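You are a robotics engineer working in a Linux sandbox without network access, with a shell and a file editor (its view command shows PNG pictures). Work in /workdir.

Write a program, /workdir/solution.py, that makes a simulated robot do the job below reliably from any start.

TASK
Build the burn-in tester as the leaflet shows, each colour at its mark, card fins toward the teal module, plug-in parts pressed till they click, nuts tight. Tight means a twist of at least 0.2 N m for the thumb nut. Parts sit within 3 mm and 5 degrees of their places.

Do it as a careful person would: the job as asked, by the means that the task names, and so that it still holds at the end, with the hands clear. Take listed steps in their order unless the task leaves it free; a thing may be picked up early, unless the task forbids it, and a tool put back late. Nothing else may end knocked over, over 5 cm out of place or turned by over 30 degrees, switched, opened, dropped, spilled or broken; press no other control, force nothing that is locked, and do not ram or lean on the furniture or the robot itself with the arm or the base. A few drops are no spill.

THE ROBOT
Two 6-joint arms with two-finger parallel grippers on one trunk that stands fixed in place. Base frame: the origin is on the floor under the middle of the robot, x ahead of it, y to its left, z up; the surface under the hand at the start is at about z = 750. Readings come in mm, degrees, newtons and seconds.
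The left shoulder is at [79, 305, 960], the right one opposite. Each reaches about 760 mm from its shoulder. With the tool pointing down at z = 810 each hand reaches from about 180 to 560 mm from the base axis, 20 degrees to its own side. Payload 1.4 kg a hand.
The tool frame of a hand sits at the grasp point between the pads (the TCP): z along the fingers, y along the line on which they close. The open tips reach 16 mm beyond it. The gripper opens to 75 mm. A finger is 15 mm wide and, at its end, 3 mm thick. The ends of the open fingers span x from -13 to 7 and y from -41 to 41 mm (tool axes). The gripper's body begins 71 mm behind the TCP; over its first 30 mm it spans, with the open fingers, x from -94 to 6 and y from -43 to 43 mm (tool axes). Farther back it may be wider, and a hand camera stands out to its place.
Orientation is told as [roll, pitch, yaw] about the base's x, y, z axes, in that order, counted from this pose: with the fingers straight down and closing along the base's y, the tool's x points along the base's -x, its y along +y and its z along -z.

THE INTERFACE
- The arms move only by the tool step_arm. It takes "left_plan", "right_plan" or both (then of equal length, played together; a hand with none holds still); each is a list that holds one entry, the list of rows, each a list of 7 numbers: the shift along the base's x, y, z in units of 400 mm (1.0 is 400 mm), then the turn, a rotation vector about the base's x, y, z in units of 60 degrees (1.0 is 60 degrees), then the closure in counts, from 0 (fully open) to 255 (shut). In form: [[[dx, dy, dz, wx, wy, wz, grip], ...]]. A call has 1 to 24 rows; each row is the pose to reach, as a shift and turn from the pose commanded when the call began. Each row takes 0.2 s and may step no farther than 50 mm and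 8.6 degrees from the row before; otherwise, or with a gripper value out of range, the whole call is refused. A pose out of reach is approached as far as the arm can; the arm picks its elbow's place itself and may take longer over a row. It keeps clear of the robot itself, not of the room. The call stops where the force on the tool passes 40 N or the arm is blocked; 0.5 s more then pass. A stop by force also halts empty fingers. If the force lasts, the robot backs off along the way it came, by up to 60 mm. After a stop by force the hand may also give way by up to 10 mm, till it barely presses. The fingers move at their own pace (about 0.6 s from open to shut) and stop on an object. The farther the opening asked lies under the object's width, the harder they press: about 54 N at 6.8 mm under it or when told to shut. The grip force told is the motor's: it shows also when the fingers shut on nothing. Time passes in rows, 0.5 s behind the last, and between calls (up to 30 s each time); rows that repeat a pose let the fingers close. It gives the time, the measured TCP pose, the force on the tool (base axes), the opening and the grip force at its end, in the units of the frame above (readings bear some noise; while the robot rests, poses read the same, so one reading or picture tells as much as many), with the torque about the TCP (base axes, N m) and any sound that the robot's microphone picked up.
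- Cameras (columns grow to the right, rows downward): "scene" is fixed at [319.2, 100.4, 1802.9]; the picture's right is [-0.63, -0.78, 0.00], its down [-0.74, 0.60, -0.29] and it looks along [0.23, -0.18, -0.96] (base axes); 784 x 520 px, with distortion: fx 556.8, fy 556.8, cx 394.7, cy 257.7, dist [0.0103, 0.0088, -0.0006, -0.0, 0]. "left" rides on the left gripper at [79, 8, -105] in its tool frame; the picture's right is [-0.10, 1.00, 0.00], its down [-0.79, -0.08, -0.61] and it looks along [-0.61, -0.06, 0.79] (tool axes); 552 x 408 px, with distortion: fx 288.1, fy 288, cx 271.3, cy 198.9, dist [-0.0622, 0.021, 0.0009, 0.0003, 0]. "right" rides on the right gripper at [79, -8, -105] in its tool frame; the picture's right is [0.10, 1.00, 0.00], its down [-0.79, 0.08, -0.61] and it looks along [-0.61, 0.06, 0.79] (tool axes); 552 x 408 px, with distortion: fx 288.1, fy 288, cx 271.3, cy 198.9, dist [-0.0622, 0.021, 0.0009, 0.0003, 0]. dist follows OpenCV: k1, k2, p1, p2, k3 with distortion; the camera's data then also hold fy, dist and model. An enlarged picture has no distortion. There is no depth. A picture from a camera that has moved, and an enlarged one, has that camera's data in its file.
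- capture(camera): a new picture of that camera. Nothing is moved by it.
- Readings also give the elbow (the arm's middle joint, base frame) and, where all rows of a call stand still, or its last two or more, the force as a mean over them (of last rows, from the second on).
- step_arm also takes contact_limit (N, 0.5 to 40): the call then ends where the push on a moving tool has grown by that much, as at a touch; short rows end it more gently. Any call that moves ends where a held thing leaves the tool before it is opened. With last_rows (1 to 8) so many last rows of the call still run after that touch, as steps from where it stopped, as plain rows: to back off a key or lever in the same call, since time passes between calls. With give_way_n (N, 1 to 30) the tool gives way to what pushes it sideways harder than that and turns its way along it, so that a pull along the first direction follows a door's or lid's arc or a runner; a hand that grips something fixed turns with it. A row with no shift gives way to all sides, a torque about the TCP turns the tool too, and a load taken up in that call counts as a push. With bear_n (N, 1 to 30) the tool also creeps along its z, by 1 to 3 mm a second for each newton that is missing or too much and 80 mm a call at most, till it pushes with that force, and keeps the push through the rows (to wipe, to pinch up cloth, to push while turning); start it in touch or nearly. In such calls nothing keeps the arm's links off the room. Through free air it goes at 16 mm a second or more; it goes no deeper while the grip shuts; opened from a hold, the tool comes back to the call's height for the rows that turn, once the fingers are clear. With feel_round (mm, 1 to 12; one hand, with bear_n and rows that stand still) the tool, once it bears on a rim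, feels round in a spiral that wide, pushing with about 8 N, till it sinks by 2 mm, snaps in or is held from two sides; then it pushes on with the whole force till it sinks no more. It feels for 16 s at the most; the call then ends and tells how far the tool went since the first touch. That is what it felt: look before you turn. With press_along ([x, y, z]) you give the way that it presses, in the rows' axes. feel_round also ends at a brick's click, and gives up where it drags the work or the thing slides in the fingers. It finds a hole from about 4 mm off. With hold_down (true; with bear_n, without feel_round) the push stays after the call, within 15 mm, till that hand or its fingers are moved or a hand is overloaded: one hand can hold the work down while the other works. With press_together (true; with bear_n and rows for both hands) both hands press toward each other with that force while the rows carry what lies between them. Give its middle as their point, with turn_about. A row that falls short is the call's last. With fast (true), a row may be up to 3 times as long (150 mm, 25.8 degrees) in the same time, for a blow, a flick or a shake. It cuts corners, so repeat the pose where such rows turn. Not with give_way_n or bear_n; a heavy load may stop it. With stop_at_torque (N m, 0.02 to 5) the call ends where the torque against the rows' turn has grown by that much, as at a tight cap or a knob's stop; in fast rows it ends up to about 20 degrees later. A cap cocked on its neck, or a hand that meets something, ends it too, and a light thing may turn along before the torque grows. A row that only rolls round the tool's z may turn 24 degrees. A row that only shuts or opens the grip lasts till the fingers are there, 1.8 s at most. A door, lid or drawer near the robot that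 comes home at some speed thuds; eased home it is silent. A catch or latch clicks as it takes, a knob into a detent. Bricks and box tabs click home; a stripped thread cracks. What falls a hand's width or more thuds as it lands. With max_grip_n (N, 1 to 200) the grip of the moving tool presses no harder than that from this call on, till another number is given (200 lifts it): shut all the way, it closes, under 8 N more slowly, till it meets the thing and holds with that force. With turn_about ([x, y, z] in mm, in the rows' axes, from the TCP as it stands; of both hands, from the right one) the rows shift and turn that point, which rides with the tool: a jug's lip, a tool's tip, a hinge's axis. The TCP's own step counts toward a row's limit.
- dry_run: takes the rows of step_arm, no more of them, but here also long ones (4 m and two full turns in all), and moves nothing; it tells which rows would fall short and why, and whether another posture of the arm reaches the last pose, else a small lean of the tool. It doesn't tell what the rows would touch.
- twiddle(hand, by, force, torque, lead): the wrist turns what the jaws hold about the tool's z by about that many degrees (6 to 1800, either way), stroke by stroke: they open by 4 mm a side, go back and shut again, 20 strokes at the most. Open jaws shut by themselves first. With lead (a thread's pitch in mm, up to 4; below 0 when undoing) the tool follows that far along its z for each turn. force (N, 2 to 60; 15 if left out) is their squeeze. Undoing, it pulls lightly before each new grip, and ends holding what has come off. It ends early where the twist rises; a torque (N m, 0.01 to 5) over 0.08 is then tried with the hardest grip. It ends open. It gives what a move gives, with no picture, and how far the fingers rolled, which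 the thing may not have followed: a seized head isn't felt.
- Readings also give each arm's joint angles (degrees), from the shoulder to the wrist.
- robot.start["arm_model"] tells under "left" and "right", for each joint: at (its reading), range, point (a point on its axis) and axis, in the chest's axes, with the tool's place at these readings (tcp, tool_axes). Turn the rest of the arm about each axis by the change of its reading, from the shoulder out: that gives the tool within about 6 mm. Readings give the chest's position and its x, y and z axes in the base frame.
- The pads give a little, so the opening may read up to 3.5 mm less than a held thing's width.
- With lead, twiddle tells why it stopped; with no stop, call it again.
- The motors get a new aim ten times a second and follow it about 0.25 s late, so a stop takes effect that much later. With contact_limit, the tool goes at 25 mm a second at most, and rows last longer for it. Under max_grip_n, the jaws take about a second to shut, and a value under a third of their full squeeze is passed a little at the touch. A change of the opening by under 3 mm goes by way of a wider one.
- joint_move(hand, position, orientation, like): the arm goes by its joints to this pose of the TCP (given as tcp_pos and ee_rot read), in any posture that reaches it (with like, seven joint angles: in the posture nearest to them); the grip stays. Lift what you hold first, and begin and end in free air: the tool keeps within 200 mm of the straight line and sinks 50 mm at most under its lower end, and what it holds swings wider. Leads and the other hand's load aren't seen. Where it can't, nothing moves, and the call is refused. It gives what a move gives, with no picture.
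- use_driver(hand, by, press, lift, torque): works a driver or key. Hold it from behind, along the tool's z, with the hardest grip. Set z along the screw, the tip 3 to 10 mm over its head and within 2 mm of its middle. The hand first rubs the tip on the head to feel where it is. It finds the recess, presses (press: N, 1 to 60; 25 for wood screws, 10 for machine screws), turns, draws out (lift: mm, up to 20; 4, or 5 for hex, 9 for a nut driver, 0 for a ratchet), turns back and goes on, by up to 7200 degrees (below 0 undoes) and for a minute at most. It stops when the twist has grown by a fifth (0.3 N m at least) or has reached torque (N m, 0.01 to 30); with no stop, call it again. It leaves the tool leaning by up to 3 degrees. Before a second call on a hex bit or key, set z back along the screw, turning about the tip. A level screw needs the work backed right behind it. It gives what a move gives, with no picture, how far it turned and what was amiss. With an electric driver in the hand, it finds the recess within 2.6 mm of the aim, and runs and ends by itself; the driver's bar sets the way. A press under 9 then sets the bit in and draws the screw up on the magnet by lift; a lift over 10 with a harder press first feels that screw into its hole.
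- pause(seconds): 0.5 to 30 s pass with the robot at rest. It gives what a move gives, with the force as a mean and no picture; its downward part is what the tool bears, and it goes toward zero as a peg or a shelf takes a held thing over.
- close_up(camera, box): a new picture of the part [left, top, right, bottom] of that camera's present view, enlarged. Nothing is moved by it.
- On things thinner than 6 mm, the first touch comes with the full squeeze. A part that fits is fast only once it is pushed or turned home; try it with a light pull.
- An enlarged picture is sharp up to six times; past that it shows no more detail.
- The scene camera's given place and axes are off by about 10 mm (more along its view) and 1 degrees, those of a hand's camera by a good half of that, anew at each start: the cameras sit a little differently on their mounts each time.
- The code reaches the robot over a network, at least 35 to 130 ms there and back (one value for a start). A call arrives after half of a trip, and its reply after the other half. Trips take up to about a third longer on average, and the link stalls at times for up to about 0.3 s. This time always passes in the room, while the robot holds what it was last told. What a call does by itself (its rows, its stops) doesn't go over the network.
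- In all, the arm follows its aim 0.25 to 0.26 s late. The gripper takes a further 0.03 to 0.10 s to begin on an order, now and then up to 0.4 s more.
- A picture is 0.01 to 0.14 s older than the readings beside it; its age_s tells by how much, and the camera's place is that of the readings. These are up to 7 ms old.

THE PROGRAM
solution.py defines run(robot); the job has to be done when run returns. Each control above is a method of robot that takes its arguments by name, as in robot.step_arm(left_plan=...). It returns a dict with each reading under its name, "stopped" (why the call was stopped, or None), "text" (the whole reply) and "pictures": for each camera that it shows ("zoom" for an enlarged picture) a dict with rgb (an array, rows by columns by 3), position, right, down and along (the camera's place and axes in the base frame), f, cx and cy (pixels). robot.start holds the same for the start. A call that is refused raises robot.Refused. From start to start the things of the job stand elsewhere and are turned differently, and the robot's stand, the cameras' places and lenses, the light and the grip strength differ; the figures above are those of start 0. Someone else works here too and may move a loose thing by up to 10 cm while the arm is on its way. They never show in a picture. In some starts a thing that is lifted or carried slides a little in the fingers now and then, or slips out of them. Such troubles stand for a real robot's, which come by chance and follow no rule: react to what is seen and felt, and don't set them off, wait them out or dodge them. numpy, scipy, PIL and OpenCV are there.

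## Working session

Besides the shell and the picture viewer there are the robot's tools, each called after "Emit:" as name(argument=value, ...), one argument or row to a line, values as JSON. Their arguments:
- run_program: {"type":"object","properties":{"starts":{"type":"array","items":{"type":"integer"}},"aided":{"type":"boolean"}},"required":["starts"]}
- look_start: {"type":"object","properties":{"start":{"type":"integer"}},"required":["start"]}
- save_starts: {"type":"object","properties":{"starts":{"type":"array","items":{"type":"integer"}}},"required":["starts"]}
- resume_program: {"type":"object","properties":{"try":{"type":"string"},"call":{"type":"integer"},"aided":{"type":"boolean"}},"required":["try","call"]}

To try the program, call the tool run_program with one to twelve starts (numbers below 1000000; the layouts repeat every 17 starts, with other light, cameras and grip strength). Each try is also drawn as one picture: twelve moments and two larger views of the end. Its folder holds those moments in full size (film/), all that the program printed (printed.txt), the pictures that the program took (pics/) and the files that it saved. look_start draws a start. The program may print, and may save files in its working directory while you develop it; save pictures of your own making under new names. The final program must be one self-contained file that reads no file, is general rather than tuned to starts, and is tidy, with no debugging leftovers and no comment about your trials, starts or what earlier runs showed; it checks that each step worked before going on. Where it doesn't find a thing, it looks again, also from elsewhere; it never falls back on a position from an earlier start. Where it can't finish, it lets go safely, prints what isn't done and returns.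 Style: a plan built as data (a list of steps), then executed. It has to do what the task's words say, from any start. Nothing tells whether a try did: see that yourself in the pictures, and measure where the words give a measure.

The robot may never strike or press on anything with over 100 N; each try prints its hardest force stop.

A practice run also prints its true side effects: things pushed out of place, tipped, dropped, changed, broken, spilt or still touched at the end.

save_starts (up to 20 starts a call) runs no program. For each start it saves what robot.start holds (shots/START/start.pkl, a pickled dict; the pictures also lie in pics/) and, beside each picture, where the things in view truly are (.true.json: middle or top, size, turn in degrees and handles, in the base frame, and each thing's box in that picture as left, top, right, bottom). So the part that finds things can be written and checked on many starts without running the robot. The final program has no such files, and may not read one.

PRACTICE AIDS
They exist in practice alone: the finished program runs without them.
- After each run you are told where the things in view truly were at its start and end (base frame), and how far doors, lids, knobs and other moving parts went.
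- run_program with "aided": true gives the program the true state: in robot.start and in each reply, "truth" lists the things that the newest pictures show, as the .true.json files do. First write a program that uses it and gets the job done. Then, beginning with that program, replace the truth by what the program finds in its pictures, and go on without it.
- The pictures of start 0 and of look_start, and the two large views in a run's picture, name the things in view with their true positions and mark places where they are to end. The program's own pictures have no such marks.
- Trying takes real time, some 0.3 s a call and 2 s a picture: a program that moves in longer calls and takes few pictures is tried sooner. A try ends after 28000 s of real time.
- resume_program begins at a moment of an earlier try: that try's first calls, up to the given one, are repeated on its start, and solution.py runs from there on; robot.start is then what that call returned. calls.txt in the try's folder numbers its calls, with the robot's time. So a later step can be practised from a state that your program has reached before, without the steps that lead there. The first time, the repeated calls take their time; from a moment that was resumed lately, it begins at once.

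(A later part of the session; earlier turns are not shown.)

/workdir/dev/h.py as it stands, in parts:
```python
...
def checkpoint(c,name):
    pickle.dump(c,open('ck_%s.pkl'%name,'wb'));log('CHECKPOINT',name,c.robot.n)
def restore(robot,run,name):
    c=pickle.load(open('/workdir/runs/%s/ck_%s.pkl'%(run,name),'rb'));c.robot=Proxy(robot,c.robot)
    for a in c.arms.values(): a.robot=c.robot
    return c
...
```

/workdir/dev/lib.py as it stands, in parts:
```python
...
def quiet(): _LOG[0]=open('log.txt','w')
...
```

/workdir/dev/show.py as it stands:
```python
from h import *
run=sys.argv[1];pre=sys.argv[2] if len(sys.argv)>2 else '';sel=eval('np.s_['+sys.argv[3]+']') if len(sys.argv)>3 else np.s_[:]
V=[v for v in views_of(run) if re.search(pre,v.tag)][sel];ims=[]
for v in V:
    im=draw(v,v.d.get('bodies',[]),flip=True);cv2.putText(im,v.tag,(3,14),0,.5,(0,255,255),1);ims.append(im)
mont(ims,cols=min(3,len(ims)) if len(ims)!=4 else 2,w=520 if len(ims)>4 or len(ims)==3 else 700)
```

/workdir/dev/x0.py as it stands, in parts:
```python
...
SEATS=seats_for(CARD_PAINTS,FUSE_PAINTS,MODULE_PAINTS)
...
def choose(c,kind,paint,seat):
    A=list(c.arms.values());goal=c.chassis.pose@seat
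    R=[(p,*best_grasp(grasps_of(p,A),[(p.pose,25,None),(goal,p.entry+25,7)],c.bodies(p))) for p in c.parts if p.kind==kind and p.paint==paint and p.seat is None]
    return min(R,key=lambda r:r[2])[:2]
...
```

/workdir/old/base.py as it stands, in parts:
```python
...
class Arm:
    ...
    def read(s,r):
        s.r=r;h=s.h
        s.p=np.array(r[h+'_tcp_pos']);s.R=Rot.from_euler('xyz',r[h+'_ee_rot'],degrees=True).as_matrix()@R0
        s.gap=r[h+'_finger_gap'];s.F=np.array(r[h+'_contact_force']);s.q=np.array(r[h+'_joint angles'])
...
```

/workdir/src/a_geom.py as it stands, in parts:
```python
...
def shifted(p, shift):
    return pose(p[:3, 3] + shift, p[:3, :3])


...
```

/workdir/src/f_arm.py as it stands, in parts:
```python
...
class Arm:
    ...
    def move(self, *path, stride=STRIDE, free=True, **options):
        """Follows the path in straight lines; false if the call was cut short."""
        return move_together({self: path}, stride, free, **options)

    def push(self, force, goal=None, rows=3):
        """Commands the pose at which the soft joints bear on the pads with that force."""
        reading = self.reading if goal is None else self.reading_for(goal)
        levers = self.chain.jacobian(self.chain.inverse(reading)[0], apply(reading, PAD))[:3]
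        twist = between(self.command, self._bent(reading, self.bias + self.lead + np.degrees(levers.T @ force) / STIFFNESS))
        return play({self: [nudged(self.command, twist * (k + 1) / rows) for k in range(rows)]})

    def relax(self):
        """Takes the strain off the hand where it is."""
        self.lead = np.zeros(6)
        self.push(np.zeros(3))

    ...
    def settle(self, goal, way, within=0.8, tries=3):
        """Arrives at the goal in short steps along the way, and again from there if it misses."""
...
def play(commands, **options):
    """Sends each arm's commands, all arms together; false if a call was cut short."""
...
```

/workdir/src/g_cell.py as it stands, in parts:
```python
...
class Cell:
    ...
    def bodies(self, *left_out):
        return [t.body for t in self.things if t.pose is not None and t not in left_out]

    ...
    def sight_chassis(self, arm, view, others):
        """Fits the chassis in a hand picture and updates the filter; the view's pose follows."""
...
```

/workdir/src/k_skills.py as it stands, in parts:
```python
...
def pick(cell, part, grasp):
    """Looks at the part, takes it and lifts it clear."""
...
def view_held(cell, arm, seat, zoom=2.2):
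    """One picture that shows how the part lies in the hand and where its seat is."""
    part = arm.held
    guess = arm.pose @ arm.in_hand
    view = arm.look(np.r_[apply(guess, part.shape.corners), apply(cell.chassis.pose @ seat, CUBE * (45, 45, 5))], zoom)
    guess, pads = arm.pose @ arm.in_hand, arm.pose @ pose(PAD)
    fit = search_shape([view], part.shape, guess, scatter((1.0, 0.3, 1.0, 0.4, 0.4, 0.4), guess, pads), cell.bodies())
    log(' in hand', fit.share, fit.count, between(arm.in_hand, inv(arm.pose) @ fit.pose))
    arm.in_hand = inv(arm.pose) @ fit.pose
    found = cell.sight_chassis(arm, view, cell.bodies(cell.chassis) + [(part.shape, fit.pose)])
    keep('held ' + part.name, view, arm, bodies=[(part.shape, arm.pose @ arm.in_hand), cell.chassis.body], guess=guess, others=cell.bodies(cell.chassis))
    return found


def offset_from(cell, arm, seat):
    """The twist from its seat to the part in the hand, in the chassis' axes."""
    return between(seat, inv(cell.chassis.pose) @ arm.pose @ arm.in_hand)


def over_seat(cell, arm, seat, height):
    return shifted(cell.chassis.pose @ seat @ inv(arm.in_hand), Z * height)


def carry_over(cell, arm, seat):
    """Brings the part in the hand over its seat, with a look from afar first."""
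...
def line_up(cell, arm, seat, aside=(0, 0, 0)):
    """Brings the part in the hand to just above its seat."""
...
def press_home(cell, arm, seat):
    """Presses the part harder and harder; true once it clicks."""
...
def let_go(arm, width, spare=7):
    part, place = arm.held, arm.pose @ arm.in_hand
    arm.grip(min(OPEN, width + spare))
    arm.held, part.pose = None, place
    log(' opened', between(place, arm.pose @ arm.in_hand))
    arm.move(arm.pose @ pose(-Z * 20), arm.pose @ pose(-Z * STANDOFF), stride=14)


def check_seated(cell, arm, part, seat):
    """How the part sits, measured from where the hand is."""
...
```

View /workdir/pics/m.png

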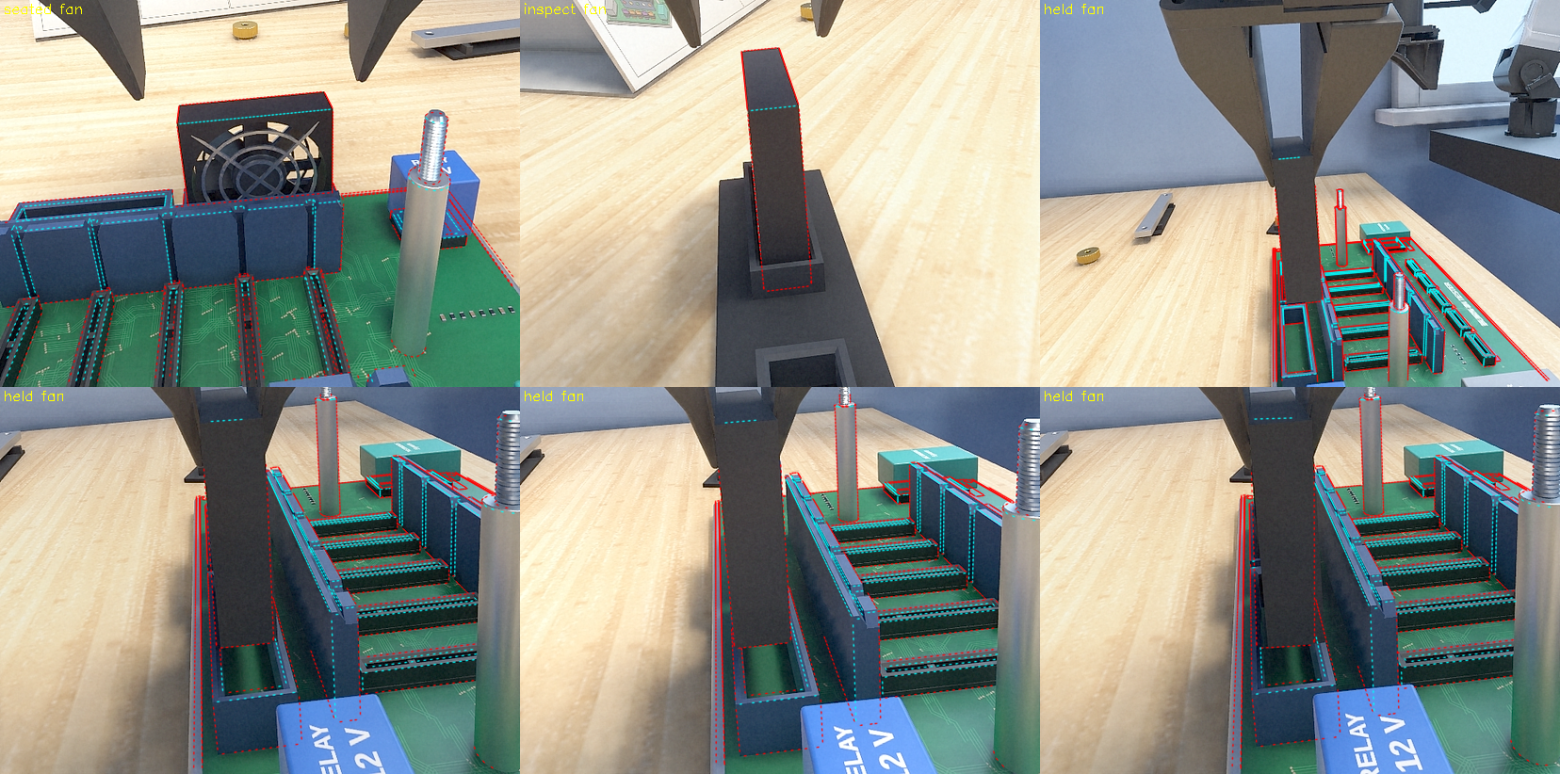

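```bash
cd /workdir; grep CHECK runs/013_start0/log.txt; python3 - <<'EOF'
s=open('/workdir/src/k_skills.py').read()
s=s.replace("""    arm.in_hand = inv(arm.pose) @ fit.pose
    found = cell.sight_chassis(arm, view, cell.bodies(cell.chassis) + [(part.shape, fit.pose)])""","""    if fit.share > 0.8:
        arm.in_hand = inv(arm.pose) @ fit.pose
    found = cell.sight_chassis(arm, view, cell.bodies(cell.chassis) + [(part.shape, arm.pose @ arm.in_hand)])""")
open('/workdir/src/k_skills.py','w').write(s)
EOF
cat >> dev/x0.py <<'EOF'
def say(a): return ' | '.join(l for l in a.text.split('\n') if not re.match(r'(left_|right_|chest|time|truth|left joints|right joints|stops so far)',l) and 'centre' not in l)[:300]
def probe(c,a,seat,asides,depth=5):
    e=a.held.entry
    for d in asides:
        d=np.r_[d,0];a.move(over_seat(c,a,seat,e+10),stride=10);a.settle(shifted(over_seat(c,a,seat,e+3),d),-Z*6,1.,2);o=offset_from(c,a,seat)
        a.move(shifted(over_seat(c,a,seat,e-4),d),stride=3,free=False);o1=offset_from(c,a,seat);a.push(-Z*4,shifted(over_seat(c,a,seat,e-4),d));o2=offset_from(c,a,seat)
        log('probe',d[:2],o[:3],o1[:3],o2[:3],a.force,a.clicks)
        if a.clicks>probe.c0: return
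        a.relax();a.move(shifted(a.pose,Z*(e+12-offset_from(c,a,seat)[2])),stride=6,free=False)
def feel(c,a,seat,d,**kw):
    e=a.held.entry;d=np.r_[d,0];a.move(over_seat(c,a,seat,e+10),stride=10);view_held(c,a,seat);a.settle(shifted(over_seat(c,a,seat,e+3),d),-Z*6,1.,2);log('feel from',offset_from(c,a,seat))
    a.move(shifted(over_seat(c,a,seat,e-2),d),stride=3,free=False)
    play({a:[a.command]*3},press_along=[0,0,-1],**kw);log('felt',offset_from(c,a,seat),a.force,say(a))
    play({a:[shifted(a.command,-Z*4*k) for k in(1,2,3)]},contact_limit=1);log('reset',offset_from(c,a,seat),a.force,say(a))
EOF
cat > solution.py <<'EOF'
import sys;sys.path.insert(0,'/workdir/dev')
from x0 import *
def run(robot):
    quiet();c=restore(robot,'013_start0','4');a=c.arms['left']
    for k in (5,6,7):
        kind,paint,seat=SEATS[k];p,g=choose(c,kind,paint,seat);pick(c,p,g);carry_over(c,a,seat);line_up(c,a,seat);checkpoint(c,'h%d'%k);probe.c0=a.clicks
        if k==6: probe(c,a,seat,[(0,0),(0,1.5),(0,-1.5),(2,0),(-2,0),(0,3)])
        if a.clicks==probe.c0: feel(c,a,seat,{5:(2,2),6:(0,3),7:(3,0)}[k],bear_n=16,feel_round=5)
        if a.clicks==probe.c0: a.relax();a.move(shifted(a.pose,Z*(p.entry+22-offset_from(c,a,seat)[2])),stride=6,free=False);line_up(c,a,seat);press_home(c,a,seat)
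        if a.clicks==probe.c0: return
        let_go(a,g.width);p.seat=seat;check_seated(c,a,p,seat)
EOF
```

```text
  90 CHECKPOINT pulled 40
 127 CHECKPOINT 0 65
 158 CHECKPOINT 1 86
 193 CHECKPOINT 2 111
 232 CHECKPOINT 3 138
 280 CHECKPOINT 4 165
```

Emit:
resume_program(
  try="013_start0",
  call=165,
  aided=true,
)

```text
start 0: the program ran to its end; ended at 301 s after 37 calls; force stops 0; side effects: br fan1 is still touched; picture: runs/014_start0/film.png
truly, at the start (base frame, mm): retaining bar middle [696.0, -336.0, 766.0], turned -83.0 degrees; fan cartridge middle [590.0, 283.0, 784.0], turned -56.0 degrees; fan cartridge middle [643.0, 203.0, 784.0], turned -56.0 degrees; plug-in relay middle [554.0, -280.0, 767.0], turned -127.0 degrees; plug-in relay middle [562.0, -387.0, 767.0], turned -125.0 degrees; power module middle [614.0, -304.0, 763.0], turned -98.0 degrees; network module middle [619.0, -240.0, 763.0], turned -76.0 degrees; red computer card middle [474.0, 170.0, 786.0], turned -90.0 degrees; yellow computer card middle [473.0, 106.0, 786.0], turned -90.0 degrees; green computer card middle [474.0, 234.0, 786.0], turned -90.0 degrees; white computer card middle [473.0, 138.0, 786.0], turned -90.0 degrees; orange computer card middle [474.0, 202.0, 786.0], turned -90.0 degrees; purple blade fuse middle [479.0, -288.0, 764.0], turned -109.0 degrees; orange blade fuse middle [491.0, -254.0, 764.0], turned -109.0 degrees; orange blade fuse middle [467.0, -322.0, 764.0], turned -109.0 degrees; purple blade fuse middle [444.0, -391.0, 764.0], turned -109.0 degrees
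truly, at the end (base frame, mm): retaining bar middle [696.0, -336.0, 766.0], turned -83.0 degrees; fan cartridge middle [485.0, -82.0, 793.0], turned -91.0 degrees; fan cartridge middle [488.0, -13.0, 809.0], turned -91.0 degrees; plug-in relay middle [475.0, 59.0, 780.0], turned -91.0 degrees; plug-in relay middle [471.0, -152.0, 780.0], turned -91.0 degrees; power module middle [372.0, 61.0, 776.0], turned -91.0 degrees; network module middle [367.0, -151.0, 776.0], turned -91.0 degrees; red computer card middle [474.0, 170.0, 786.0], turned -90.0 degrees; yellow computer card middle [473.0, 106.0, 786.0], turned -90.0 degrees; green computer card middle [474.0, 234.0, 786.0], turned -90.0 degrees; white computer card middle [473.0, 138.0, 786.0], turned -90.0 degrees; orange computer card middle [474.0, 202.0, 786.0], turned -90.0 degrees; purple blade fuse middle [479.0, -288.0, 764.0], turned -109.0 degrees; orange blade fuse middle [491.0, -254.0, 764.0], turned -109.0 degrees; orange blade fuse middle [467.0, -322.0, 764.0], turned -109.0 degrees; purple blade fuse middle [444.0, -391.0, 764.0], turned -109.0 degrees
```

```bash
cd /workdir; grep -vE 'CHECK|opened|near|RESULT' runs/014_start0/log.txt | cut -c5-400; cd dev;  python3 show.py 014_start0 'held' -2:
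```

```text
 inspect fan left 1.00 115 [0.6 -0.8 1.3 0.1 0.3 0.1]
  at [-1.4 3.7 0.7 0.1 0.0 0.3]
  gripped [0.8 -0.1 -0.2 -0.2 -0.1 -0.3] 14.10
  in hand 0.85 44 [-0.2 -0.4 0.6 0.6 0.1 -0.3]
 left chassis 0.82 451 [-1.4 -2.6 1.0 -0.3 0.3 -0.1] 3.89
  low [-0.5 -0.3 27.4 0.1 0.1 0.1]
  in hand 0.55 41 [-0.5 -0.1 0.6 0.2 0.0 -0.1]
 left chassis 0.79 342 [-1.2 -1.5 -1.0 -0.3 0.2 -0.1] 8.03
  settled [0.6 0.5 18.4 0.3 -0.2 0.1]
  in hand 0.42 31 [-0.2 2.6 -0.8 -2.2 0.0 1.9]
 left chassis 0.68 304 [0.4 -0.5 0.8 -0.2 -0.0 0.0] 2.52
 feel from [2.2 2.6 18.4 -0.0 0.0 0.1]
 felt [7.1 -6.0 14.4 -4.4 -2.0 -0.1] [-0.2 1.9 11.1] the left tool went since the first touch: [3.3, -2.0, 1.1]
 reset [5.4 -6.6 17.8 -4.9 -1.5 -0.1] [-0.2 0.0 0.3] stopped in row 1 (left hand): the force on the tool changed by as much as was asked; the commanded pose now lies on the row's line, as far along as the tool got
  low [3.2 -0.6 27.1 0.2 -0.7 -0.3]
  in hand 0.72 53 [0.4 1.7 -2.7 -1.8 0.1 1.3]
 left chassis 0.74 322 [-0.5 -0.4 -0.9 -0.1 0.1 -0.1] 3.08
  settled [0.7 -0.4 19.3 -0.0 -0.2 -0.3]
  in 9 [0.5 -0.6 15.7 -0.1 -0.1 -0.1] [2.0 -0.2 2.1]
  unloaded [0.8 -0.1 17.7 -0.0 -0.0 0.0] [-2.7 1.4 -0.2]
```

View /workdir/pics/m.png

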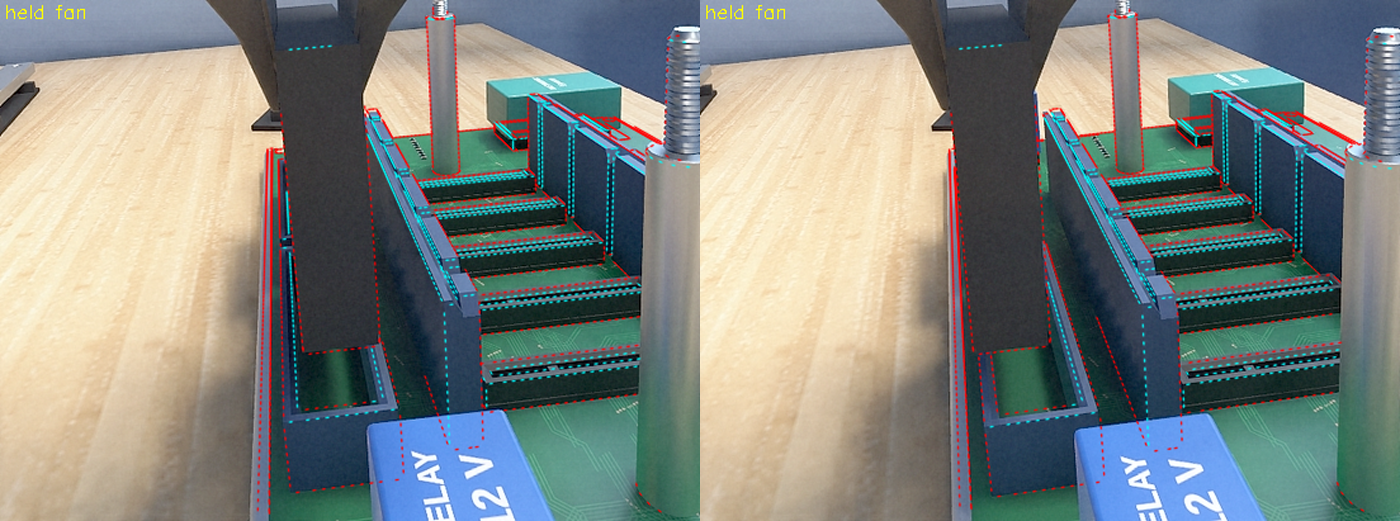

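```bash
cd /workdir; wc -l src/*.py dev/*.py; ls; ls runs
```

```text
   95 src/a_geom.py
  332 src/b_track.py
   92 src/c_models.py
   79 src/d_kin.py
   78 src/e_hand.py
  231 src/f_arm.py
   81 src/g_cell.py
   45 src/h_parts.py
   62 src/i_plan.py
  116 src/j_survey.py
  154 src/k_skills.py
   11 dev/devlog.py
   32 dev/feas.py
   42 dev/fitboard.py
   62 dev/fitparts.py
   39 dev/h.py
   86 dev/lib.py
   15 dev/mont.py
    6 dev/show.py
   20 dev/stiff.py
   17 dev/sv1.py
   71 dev/x0.py
 1766 total
dev
old
pics
runs
shots
solution.py
src
start0
002_start0
003_start0
004_start2
005_start0
006_start0
006_start11
006_start3
006_start8
007_start0
007_start11
007_start8
008_start0
009_start0
010_start0
010_start3
011_start0
012_start0
013_start0
014_start0
```

```bash
cd /workdir; cat src/a_geom.py src/b_track.py
```

```text
"""Builds the burn-in tester with two arms, a scene camera and two hand cameras.

Lengths are in mm, angles in degrees, poses are 4 x 4 matrices.
"""
import cv2
import numpy as np
from scipy.spatial.transform import Rotation

cv2.setNumThreads(1)

# ---------------------------------------------------------------- poses

TABLE = 750.0
X, Y, Z = np.eye(3)
DOWN = np.diag([-1.0, 1.0, -1.0])
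CUBE = np.mgrid[-1:2:2, -1:2:2, -1:2:2].reshape(3, -1).T


def rot(vector):
    return cv2.Rodrigues(np.radians(np.asarray(vector, float)))[0]


def rotvec(matrix):
    return np.degrees(Rotation.from_matrix(matrix[:3, :3]).as_rotvec())


def pose(place=(0, 0, 0), turn=None):
    out = np.eye(4)
    out[:3, 3] = place
    if turn is not None:
        out[:3, :3] = turn
    return out


def flat(x, y, yaw=0.0, z=TABLE):
    return pose((x, y, z), rot(Z * yaw))


def inv(p):
    return pose(-p[:3, :3].T @ p[:3, 3], p[:3, :3].T)


def apply(p, points):
    return np.asarray(points, float) @ p[:3, :3].T + p[:3, 3]


def shifted(p, shift):
    return pose(p[:3, 3] + shift, p[:3, :3])


def nudged(p, twist):
    """The pose after a shift and a turn about its own origin, both in the outer axes."""
    return pose(p[:3, 3] + twist[:3], rot(twist[3:]) @ p[:3, :3])


def between(a, b):
    """The twist that nudges a into b."""
    return np.r_[b[:3, 3] - a[:3, 3], rotvec(b[:3, :3] @ a[:3, :3].T)]


def yaw_of(p):
    return np.degrees(np.arctan2(p[1, 0] - p[0, 1], p[0, 0] + p[1, 1]))


def lean_of(p):
    return np.degrees(np.arccos(np.clip(p[2, 2], -1, 1)))


def wrap(angle, period=360.0):
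    return (angle + period / 2) % period - period / 2


def norm(v):
    return float(np.linalg.norm(v))


def lever(axes, point):
    """The twist about a point that unit shifts along and turns about the axes of a pose make."""
    out = np.kron(np.eye(2), axes[:3, :3])
    out[:3, 3:] = np.radians(np.cross(axes[:3, :3].T, point - axes[:3, 3])).T
    return out


def scatter(spread, place=None, axes=None):
    """The covariance of a pose that is uncertain by spread along and about its own or the given axes."""
    root = np.diag(np.maximum(spread, 0.01))
    if place is not None:
        root = lever(place if axes is None else axes, place[:3, 3]) @ root
    return root @ root.T


def aim(yaw, tilt):
    """Tool axes with a level closing line and the fingers tilted away from the hand camera."""
    return rot(Z * yaw) @ rot(-Y * tilt) @ DOWN


# ---------------------------------------------------------------- shapes and edge fitting

COLOURS = {
    'wood': (222, 190, 145), 'pcb': (35, 120, 70), 'black': (42, 42, 46), 'navy': (45, 72, 120),
    'steel': (170, 175, 182), 'post': (105, 130, 115), 'gold': (225, 215, 150), 'brass': (140, 110, 35),
    'teal': (45, 155, 145), 'grey': (125, 125, 135), 'blue': (45, 75, 190), 'purple': (135, 60, 175),
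    'red': (210, 55, 65), 'yellow': (225, 195, 45), 'green': (55, 175, 85), 'white': (225, 228, 228),
    'orange': (228, 125, 50), 'finger': (50, 50, 52), 'card': (45, 45, 40), 'hole': (30, 28, 25)}
PAINTS = list(COLOURS)
PALETTE = np.array(list(COLOURS.values()), np.float32)


def box(paint, x, y, z):
    return paint, -1, (x[0], y[0], z[0]), (x[1], y[1], z[1])


def block(paint, x, y, length, width, z):
    return box(paint, (x - length / 2, x + length / 2), (y - width / 2, y + width / 2), z)


def rod(paint, axis, middle, radius, span):
    lo, hi = np.array(middle, float) - radius, np.array(middle, float) + radius
    lo[axis], hi[axis] = span
    return paint, axis, lo, hi


def frame(paint, x, y, length, width, wall, z):
    """Four walls round a pocket; length and width are the outer ones."""
    return ([block(paint, x + s * (length - wall) / 2, y, wall, width, z) for s in (-1, 1)]
            + [block(paint, x, y + s * (width - wall) / 2, length - 2 * wall, wall, z) for s in (-1, 1)])


class Shape:
    """A rigid thing made of boxes and rods along its axes, with points spread over their edges."""

    def __init__(self, solids, spacing=2.0):
        self.paint = np.array([PAINTS.index(s[0]) for s in solids])
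        self.axis = np.array([s[1] for s in solids])
        self.lo = np.array([s[2] for s in solids], np.float32)
        self.hi = np.array([s[3] for s in solids], np.float32)
        self.low, self.high = self.lo.min(0), self.hi.max(0)
        self.middle = (self.low + self.high) / 2.0
        self.corners = np.array([[(self.low, self.high)[i >> k & 1][k] for k in range(3)] for i in range(8)])
        self.spacing = spacing
        edges = [e for i in range(len(solids)) for e in self._edges(i)]
        self.points, self.ways, self.owner = self._stack(edges)

    @staticmethod
    def _stack(edges):
        return (np.concatenate([p for p, _, _ in edges]),
                np.concatenate([np.broadcast_to(w, p.shape) for p, w, _ in edges]),
                np.concatenate([np.full(len(p), i) for p, _, i in edges]))

    def _line(self, i, k, point):
        length = self.hi[i, k] - self.lo[i, k]
        count = int(length / self.spacing + 0.3)
        points = np.tile(np.asarray(point, float), (count, 1))
        points[:, k] = self.lo[i, k] + length * (np.arange(count) + 1) / (count + 1)
        return points, np.eye(3)[k], i

    def _edges(self, i):
        lo, hi, k = self.lo[i], self.hi[i], self.axis[i]
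        thin = hi - lo < 0.3
        if k < 0:
            for k in range(3):
                a, b = (k + 1) % 3, (k + 2) % 3
                for u in (hi[a], lo[a])[:2 - thin[a]]:
                    for v in (hi[b], lo[b])[:2 - thin[b]]:
                        yield self._line(i, k, u * np.eye(3)[a] + v * np.eye(3)[b])
            return
        a, b = np.eye(3)[(k + 1) % 3], np.eye(3)[(k + 2) % 3]
        radius = (hi - lo) @ a / 2
        count = max(8, int(2 * np.pi * radius / self.spacing))
        angle = np.arange(count)[:, None] * 2 * np.pi / count
        for end in (hi[k], lo[k])[:2 - thin[k]]:
            points = (lo + hi) / 2 + radius * (np.cos(angle) * a + np.sin(angle) * b)
            points[:, k] = end
            yield points, np.cos(angle) * b - np.sin(angle) * a, i

    def outline(self, eye):
        """The fixed edge points together with the rods' silhouettes as seen from eye."""
        edges = []
        for i in np.nonzero(self.axis >= 0)[0]:
            k = self.axis[i]
            middle = (self.lo[i] + self.hi[i]) / 2
            side = np.cross(np.eye(3)[k], eye - middle)
            side *= (self.hi[i] - self.lo[i])[(k + 1) % 3] / 2 / max(norm(side), 1e-6)
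            edges += [self._line(i, k, middle + side), self._line(i, k, middle - side)]
        if not edges:
            return self.points, self.ways, self.owner
        return tuple(np.concatenate(p) for p in zip((self.points, self.ways, self.owner), self._stack(edges)))

    def edges(self, view, place, others):
        return Edges(view, self, place, others)

    def cast(self, eye, rays):
        """Distance, solid and face (0 to 2: normal axis, 3: round) that each ray meets first."""
        eye, rays = eye.astype(np.float32), rays.astype(np.float32)
        slope = 1 / np.where(np.abs(rays) < 1e-7, np.float32(1e-7), rays)
        a, b = (self.low - eye) * slope, (self.high - eye) * slope
        near = np.nonzero(np.minimum(a, b).max(1) <= np.maximum(a, b).min(1))[0]
        depth = np.full(len(rays), np.inf, np.float32)
        solid, face = np.zeros((2, len(rays)), int)
        if not len(near):
            return depth, solid, face
        rays, slope = rays[near], slope[near]
        a = (self.lo - eye).T[:, None, :] * slope.T[:, :, None]
        b = (self.hi - eye).T[:, None, :] * slope.T[:, :, None]
        enters, leave = np.minimum(a, b), np.maximum(a, b).min(0)
        enter = enters.max(0)
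        for i in np.nonzero(self.axis >= 0)[0]:
            across = [(self.axis[i] + 1) % 3, (self.axis[i] + 2) % 3]
            radius = (self.hi[i] - self.lo[i])[across[0]] / 2
            off, way = (eye - (self.lo[i] + self.hi[i]) / 2)[across], rays[:, across]
            square = (way * way).sum(1) + 1e-9
            mid = -(way @ off) / square
            room = (radius ** 2 - ((off + way * mid[:, None]) ** 2).sum(1)) / square
            half = np.sqrt(np.maximum(room, 0))
            enter[:, i] = np.where(room > 0, np.maximum(enter[:, i], mid - half), np.inf)
            leave[:, i] = np.minimum(leave[:, i], mid + half)
        enter[(enter > leave) | (enter < 0)] = np.inf
        first, rows = enter.argmin(1), np.arange(len(near))
        planes = enters[:, rows, first]
        depth[near], solid[near] = enter[rows, first], first
        face[near] = np.where(depth[near] > planes.max(0) + 1e-3, 3, planes.argmax(0))
        return depth, solid, face


class View:
    """A picture without distortion and the pose of its camera (x right, y down, z along)."""

    def __init__(self, picture):
        image = np.asarray(picture['rgb'])
        self.f, self.centre = float(picture['f']), np.array([picture['cx'], picture['cy']], float)
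        if picture.get('dist') is not None:
            cx, cy = self.centre
            seen = np.array([[self.f, 0, cx], [0, picture.get('fy', self.f), cy], [0, 0, 1]])
            ideal = np.array([[self.f, 0, cx], [0, self.f, cy], [0, 0, 1]])
            maps = cv2.initUndistortRectifyMap(seen, np.asarray(picture['dist'], float), None, ideal,
                                               image.shape[1::-1], cv2.CV_32FC1)
            image = cv2.remap(image, *maps, cv2.INTER_CUBIC, borderMode=cv2.BORDER_REPLICATE)
        self.rgb = image
        self.size = np.array(image.shape[1::-1])
        self.smooth = cv2.GaussianBlur(image.astype(np.float32), (0, 0), 0.7)
        u, _, v = np.linalg.svd(np.array([picture['right'], picture['down'], picture['along']], float).T)
        self.pose = pose(picture['position'], u @ v)
        self.blind = np.zeros(image.shape[:2], np.uint8)

    def project(self, points):
        local = apply(inv(self.pose), points)
        return local[..., :2] / np.maximum(local[..., 2:], 1.0) * self.f + self.centre

    def rays(self, pixels):
        rays = np.c_[(np.reshape(pixels, (-1, 2)) - self.centre) / self.f, np.ones(np.size(pixels) // 2)]
        return rays / np.linalg.norm(rays, axis=1)[:, None] @ self.pose[:3, :3].T

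    def on_plane(self, pixels, z):
        rays = self.rays(pixels)
        return self.pose[:3, 3] + rays * ((z - self.pose[2, 3]) / rays[:, 2])[:, None]

    def sees(self, pixels, margin=3):
        inside = np.all((pixels > margin) & (pixels < self.size - 1 - margin), axis=-1)
        u, v = np.moveaxis(np.clip(pixels, 0, self.size - 1).astype(int), -1, 0)
        return inside & (self.blind[v, u] == 0)

    def sample(self, pixels):
        pixels = pixels.astype(np.float32)
        return cv2.remap(self.smooth, pixels[..., 0], pixels[..., 1], cv2.INTER_LINEAR,
                         borderMode=cv2.BORDER_REPLICATE)

    def trace(self, pixels, bodies):
        """Distance, body (-1: the table), solid and shade (paint * 4 + face) behind each pixel."""
        rays = self.rays(pixels)
        depth = np.full(len(rays), 1e5)
        body, solid, shade = np.full(len(rays), -1), np.zeros(len(rays), int), np.full(len(rays), 2)
        for k, (shape, place) in enumerate(bodies):
            back = inv(place)
            d, s, f = shape.cast(apply(back, self.pose[:3, 3]), rays @ back[:3, :3].T)
            hit = d < depth
            depth[hit], body[hit], solid[hit], shade[hit] = d[hit], k, s[hit], (shape.paint[s] * 4 + f)[hit]
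        return depth, body, solid, shade


class Edges:
    """The edges of a placed shape that one view shows, with the colour step expected across each."""

    def __init__(self, view, shape, place, others=(), limit=900):
        self.view = view
        points, ways, owner = shape.outline(apply(inv(place), view.pose[:3, 3]))
        keep = np.nonzero(view.sees(view.project(apply(place, points)), 6))[0]
        if len(keep) > 3 * limit:
            keep = np.sort(np.random.default_rng(0).choice(keep, 3 * limit, replace=False))
        self.index, self.points, self.ways, owner = keep, points[keep], ways[keep], owner[keep]
        self.count = 0
        if not len(keep):
            return
        pixels, normals = self.locate(place)
        distance = np.linalg.norm(apply(place, self.points) - view.pose[:3, 3], axis=1)
        sides = np.concatenate([pixels - 1.2 * normals, pixels + 1.2 * normals])
        depth, body, solid, shade = (a.reshape(2, -1) for a in view.trace(sides, [(shape, place), *others]))
        slack = 0.6 + 5 * distance / view.f
        mine = (body == 0) & (solid == owner) & (np.abs(depth - distance) < slack)
        painted = shade[0] // 4 != shade[1] // 4
        good = mine.any(0) & (depth > distance - slack).all(0) & (shade[0] != shade[1])
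        self.index, self.points, self.ways = keep[good], self.points[good], self.ways[good]
        self.shade, self.painted, self.count = shade[:, good], painted[good], int(good.sum())
        self.step = PALETTE[self.shade[1] // 4] - PALETTE[self.shade[0] // 4]

    def locate(self, place):
        pixels = self.view.project(apply(place, self.points))
        along = self.view.project(apply(place, self.points + 0.1 * self.ways)) - pixels
        along /= np.linalg.norm(along, axis=1)[:, None] + 1e-9
        return pixels, along[:, ::-1] * (1, -1)

    def learn_colours(self, place):
        """Replaces the nominal colour steps by those that the picture shows beside the edges."""
        pixels, normals = self.locate(place)
        seen = self.view.sample(np.array([pixels - 2 * normals, pixels + 2 * normals]))
        pair = self.shade.min(0) * 1000 + self.shade.max(0)
        sign = np.where(self.shade[0] < self.shade[1], 1, -1)[:, None]
        for key in np.unique(pair):
            rows = pair == key
            if rows.sum() >= 4:
                step = np.median(((seen[1] - seen[0]) * sign)[rows], axis=0) * sign[rows]
                self.step[rows] = 0.25 * self.step[rows] + 0.75 * step

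    def response(self, place, reach):
        """How well the expected step shows at each whole-pixel offset along each edge's normal."""
        pixels, normals = self.locate(place)
        offsets = np.arange(-reach - 2, reach + 3)
        line = pixels[:, None] + offsets[:, None] * normals[:, None]
        aside = normals[:, None, ::-1] * (1.3, -1.3)
        profile = sum(self.view.sample(line + k * aside) for k in (-1, 0, 1)) / 3
        change = profile[:, 2:] - profile[:, :-2]
        way = self.step / (np.linalg.norm(self.step, axis=1)[:, None] + 1e-3)
        forward = np.einsum('nsc,nc->ns', change, way)
        astray = np.linalg.norm(change - forward[..., None] * way[:, None], axis=2)
        vague = np.linalg.norm(self.step, axis=1)[:, None] < 8
        return pixels, normals, np.where(vague, np.linalg.norm(change, axis=2), forward - 0.3 * astray)

    def measure(self, place, reach):
        """Offset in pixels from each edge to its match, and the match's weight."""
        pixels, normals, score = self.response(place, reach)
        inner = score[:, 1:-1]
        peaks = (inner >= score[:, :-2]) & (inner >= score[:, 2:])
        offsets = np.arange(-reach, reach + 1)
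        best = (np.sqrt(np.maximum(inner, 0)) * peaks * np.exp(-0.6 * (offsets / reach) ** 2)).argmax(1)
        rows = np.arange(self.count)
        a, b, c = score[rows, best], score[rows, best + 1], score[rows, best + 2]
        offset = offsets[best] + np.clip(0.5 * (a - c) / np.minimum(a - 2 * b + c, -1e-3), -0.6, 0.6)
        weight = np.clip((b - 4) / 25, 0, 1) * peaks[rows, best] * np.where(self.painted, 1, 0.4)
        return pixels, normals, offset, weight

    def slopes(self, place, normals):
        """Pixels along the normals for each mm and degree of a nudge of the shape."""
        view = self.view
        world = apply(place, self.points)
        local = apply(inv(view.pose), world)
        push = np.c_[normals, -(normals * local[:, :2]).sum(1) / local[:, 2]] * (view.f / local[:, 2:])
        push = push @ view.pose[:3, :3].T
        return np.c_[push, np.radians(np.cross(world - place[:3, 3], push))]

    def best_shift(self, place, reach):
        """The shift in the picture, up to reach pixels, under which the edges match best."""
        _, normals, score = self.response(place, int(1.42 * reach) + 1)
        score = np.clip(score, 0, 45)[self.painted][::1 + self.count // 400]
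        normals = normals[self.painted][::1 + self.count // 400]
        grid = np.mgrid[-reach:reach + 1, -reach:reach + 1].reshape(2, -1).T
        column = np.rint(normals @ grid.T).astype(int) + score.shape[1] // 2
        total = np.take_along_axis(score, column, 1).sum(0) * (1 - 0.12 * (grid ** 2).sum(1) / reach ** 2)
        return grid[total.argmax()]


class Fit:
    """A fitted pose, the share of the edges that matched, their number and the pose's information."""

    def __init__(self, place, share=0.0, count=0, information=None):
        self.pose, self.share, self.count, self.information = place, share, count, information


def fit_shape(views, shape, guess, covariance, others=(), search=0, reaches=(6, 4, 3, 2), start=None):
    """Fits a shape to its edges in the views, held to the guess by its covariance."""
    prior = np.linalg.inv(covariance)
    place = guess if start is None else start
    if search:
        edges = shape.edges(views[0], place, others)
        if edges.count < 8 or edges.painted.sum() < 6:
            return Fit(guess)
        shift = edges.best_shift(place, int(search))
        normals = edges.locate(place)[1]
        slopes = edges.slopes(place, normals) * np.sqrt(20 / edges.count)
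        wanted = normals @ shift * np.sqrt(20 / edges.count)
        place = nudged(place, np.linalg.solve(slopes.T @ slopes + prior, slopes.T @ wanted))
    for turn, reach in enumerate(reaches):
        if turn in (0, len(reaches) - 2):
            found = [e for e in (shape.edges(v, place, others) for v in views) if e.count]
            if sum(e.count for e in found) < 8:
                return Fit(guess)
            for edges in found if turn else ():
                edges.learn_colours(place)
        matches = [e.measure(place, reach) for e in found]
        slopes = np.concatenate([e.slopes(place, m[1]) for e, m in zip(found, matches)])
        offset, weight = (np.concatenate([m[k] for m in matches]) for k in (2, 3))
        gone, twist = between(guess, place), np.zeros(6)
        for scale in np.geomspace(reach, max(0.6, reach / 5), 5):
            trust = weight / (1 + ((offset - slopes @ twist) / scale) ** 2) ** 1.5
            information = slopes.T @ (slopes * trust[:, None]) / (1 + trust.sum() / 150)
            pull = slopes.T @ (offset * trust) / (1 + trust.sum() / 150)
            twist = np.linalg.solve(information + prior, pull - prior @ gone)
        place = nudged(place, twist)
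    painted = np.concatenate([e.painted & (np.linalg.norm(e.step, axis=1) > 20) for e in found])
    matched = (np.abs(offset - slopes @ twist) < 1.3) & (weight > 0.15) & painted
    return Fit(place, matched.sum() / max(painted.sum(), 1), int(matched.sum()), information)



def search_shape(views, shape, guess, covariance, others=(), good=0.7, tries=12):
    """Fits a shape from starts scattered round the guess until one matches well."""
    rng, spread = np.random.default_rng(len(shape.points)), np.sqrt(np.diag(covariance))
    scale = views[0].f / norm(apply(guess, shape.middle) - views[0].pose[:3, 3])
    blur = scale * (spread[:3].max() + np.radians(spread[3:].max()) * norm(shape.high - shape.low) / 4)
    reaches = [r for r in (12, 9, 6, 4, 3, 2) if r < max(5, 2.5 * blur)]
    best = Fit(guess)
    for turn in range(tries):
        start = nudged(guess, rng.multivariate_normal(np.zeros(6), covariance) * (turn > 1))
        search = min(70, (2.5 if turn != 1 else 6) * blur + 2) if turn or blur > 3 else 0
        fit = fit_shape(views, shape, guess, 4 * covariance, others, search, reaches, start)
        best = max(best, fit, key=lambda f: f.share * min(1, f.count / 40))
        if best.share > good:
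            break
    return fit_shape(views, shape, guess, 4 * covariance, others, 0, (3, 2, 2), best.pose) if best.count else best
```

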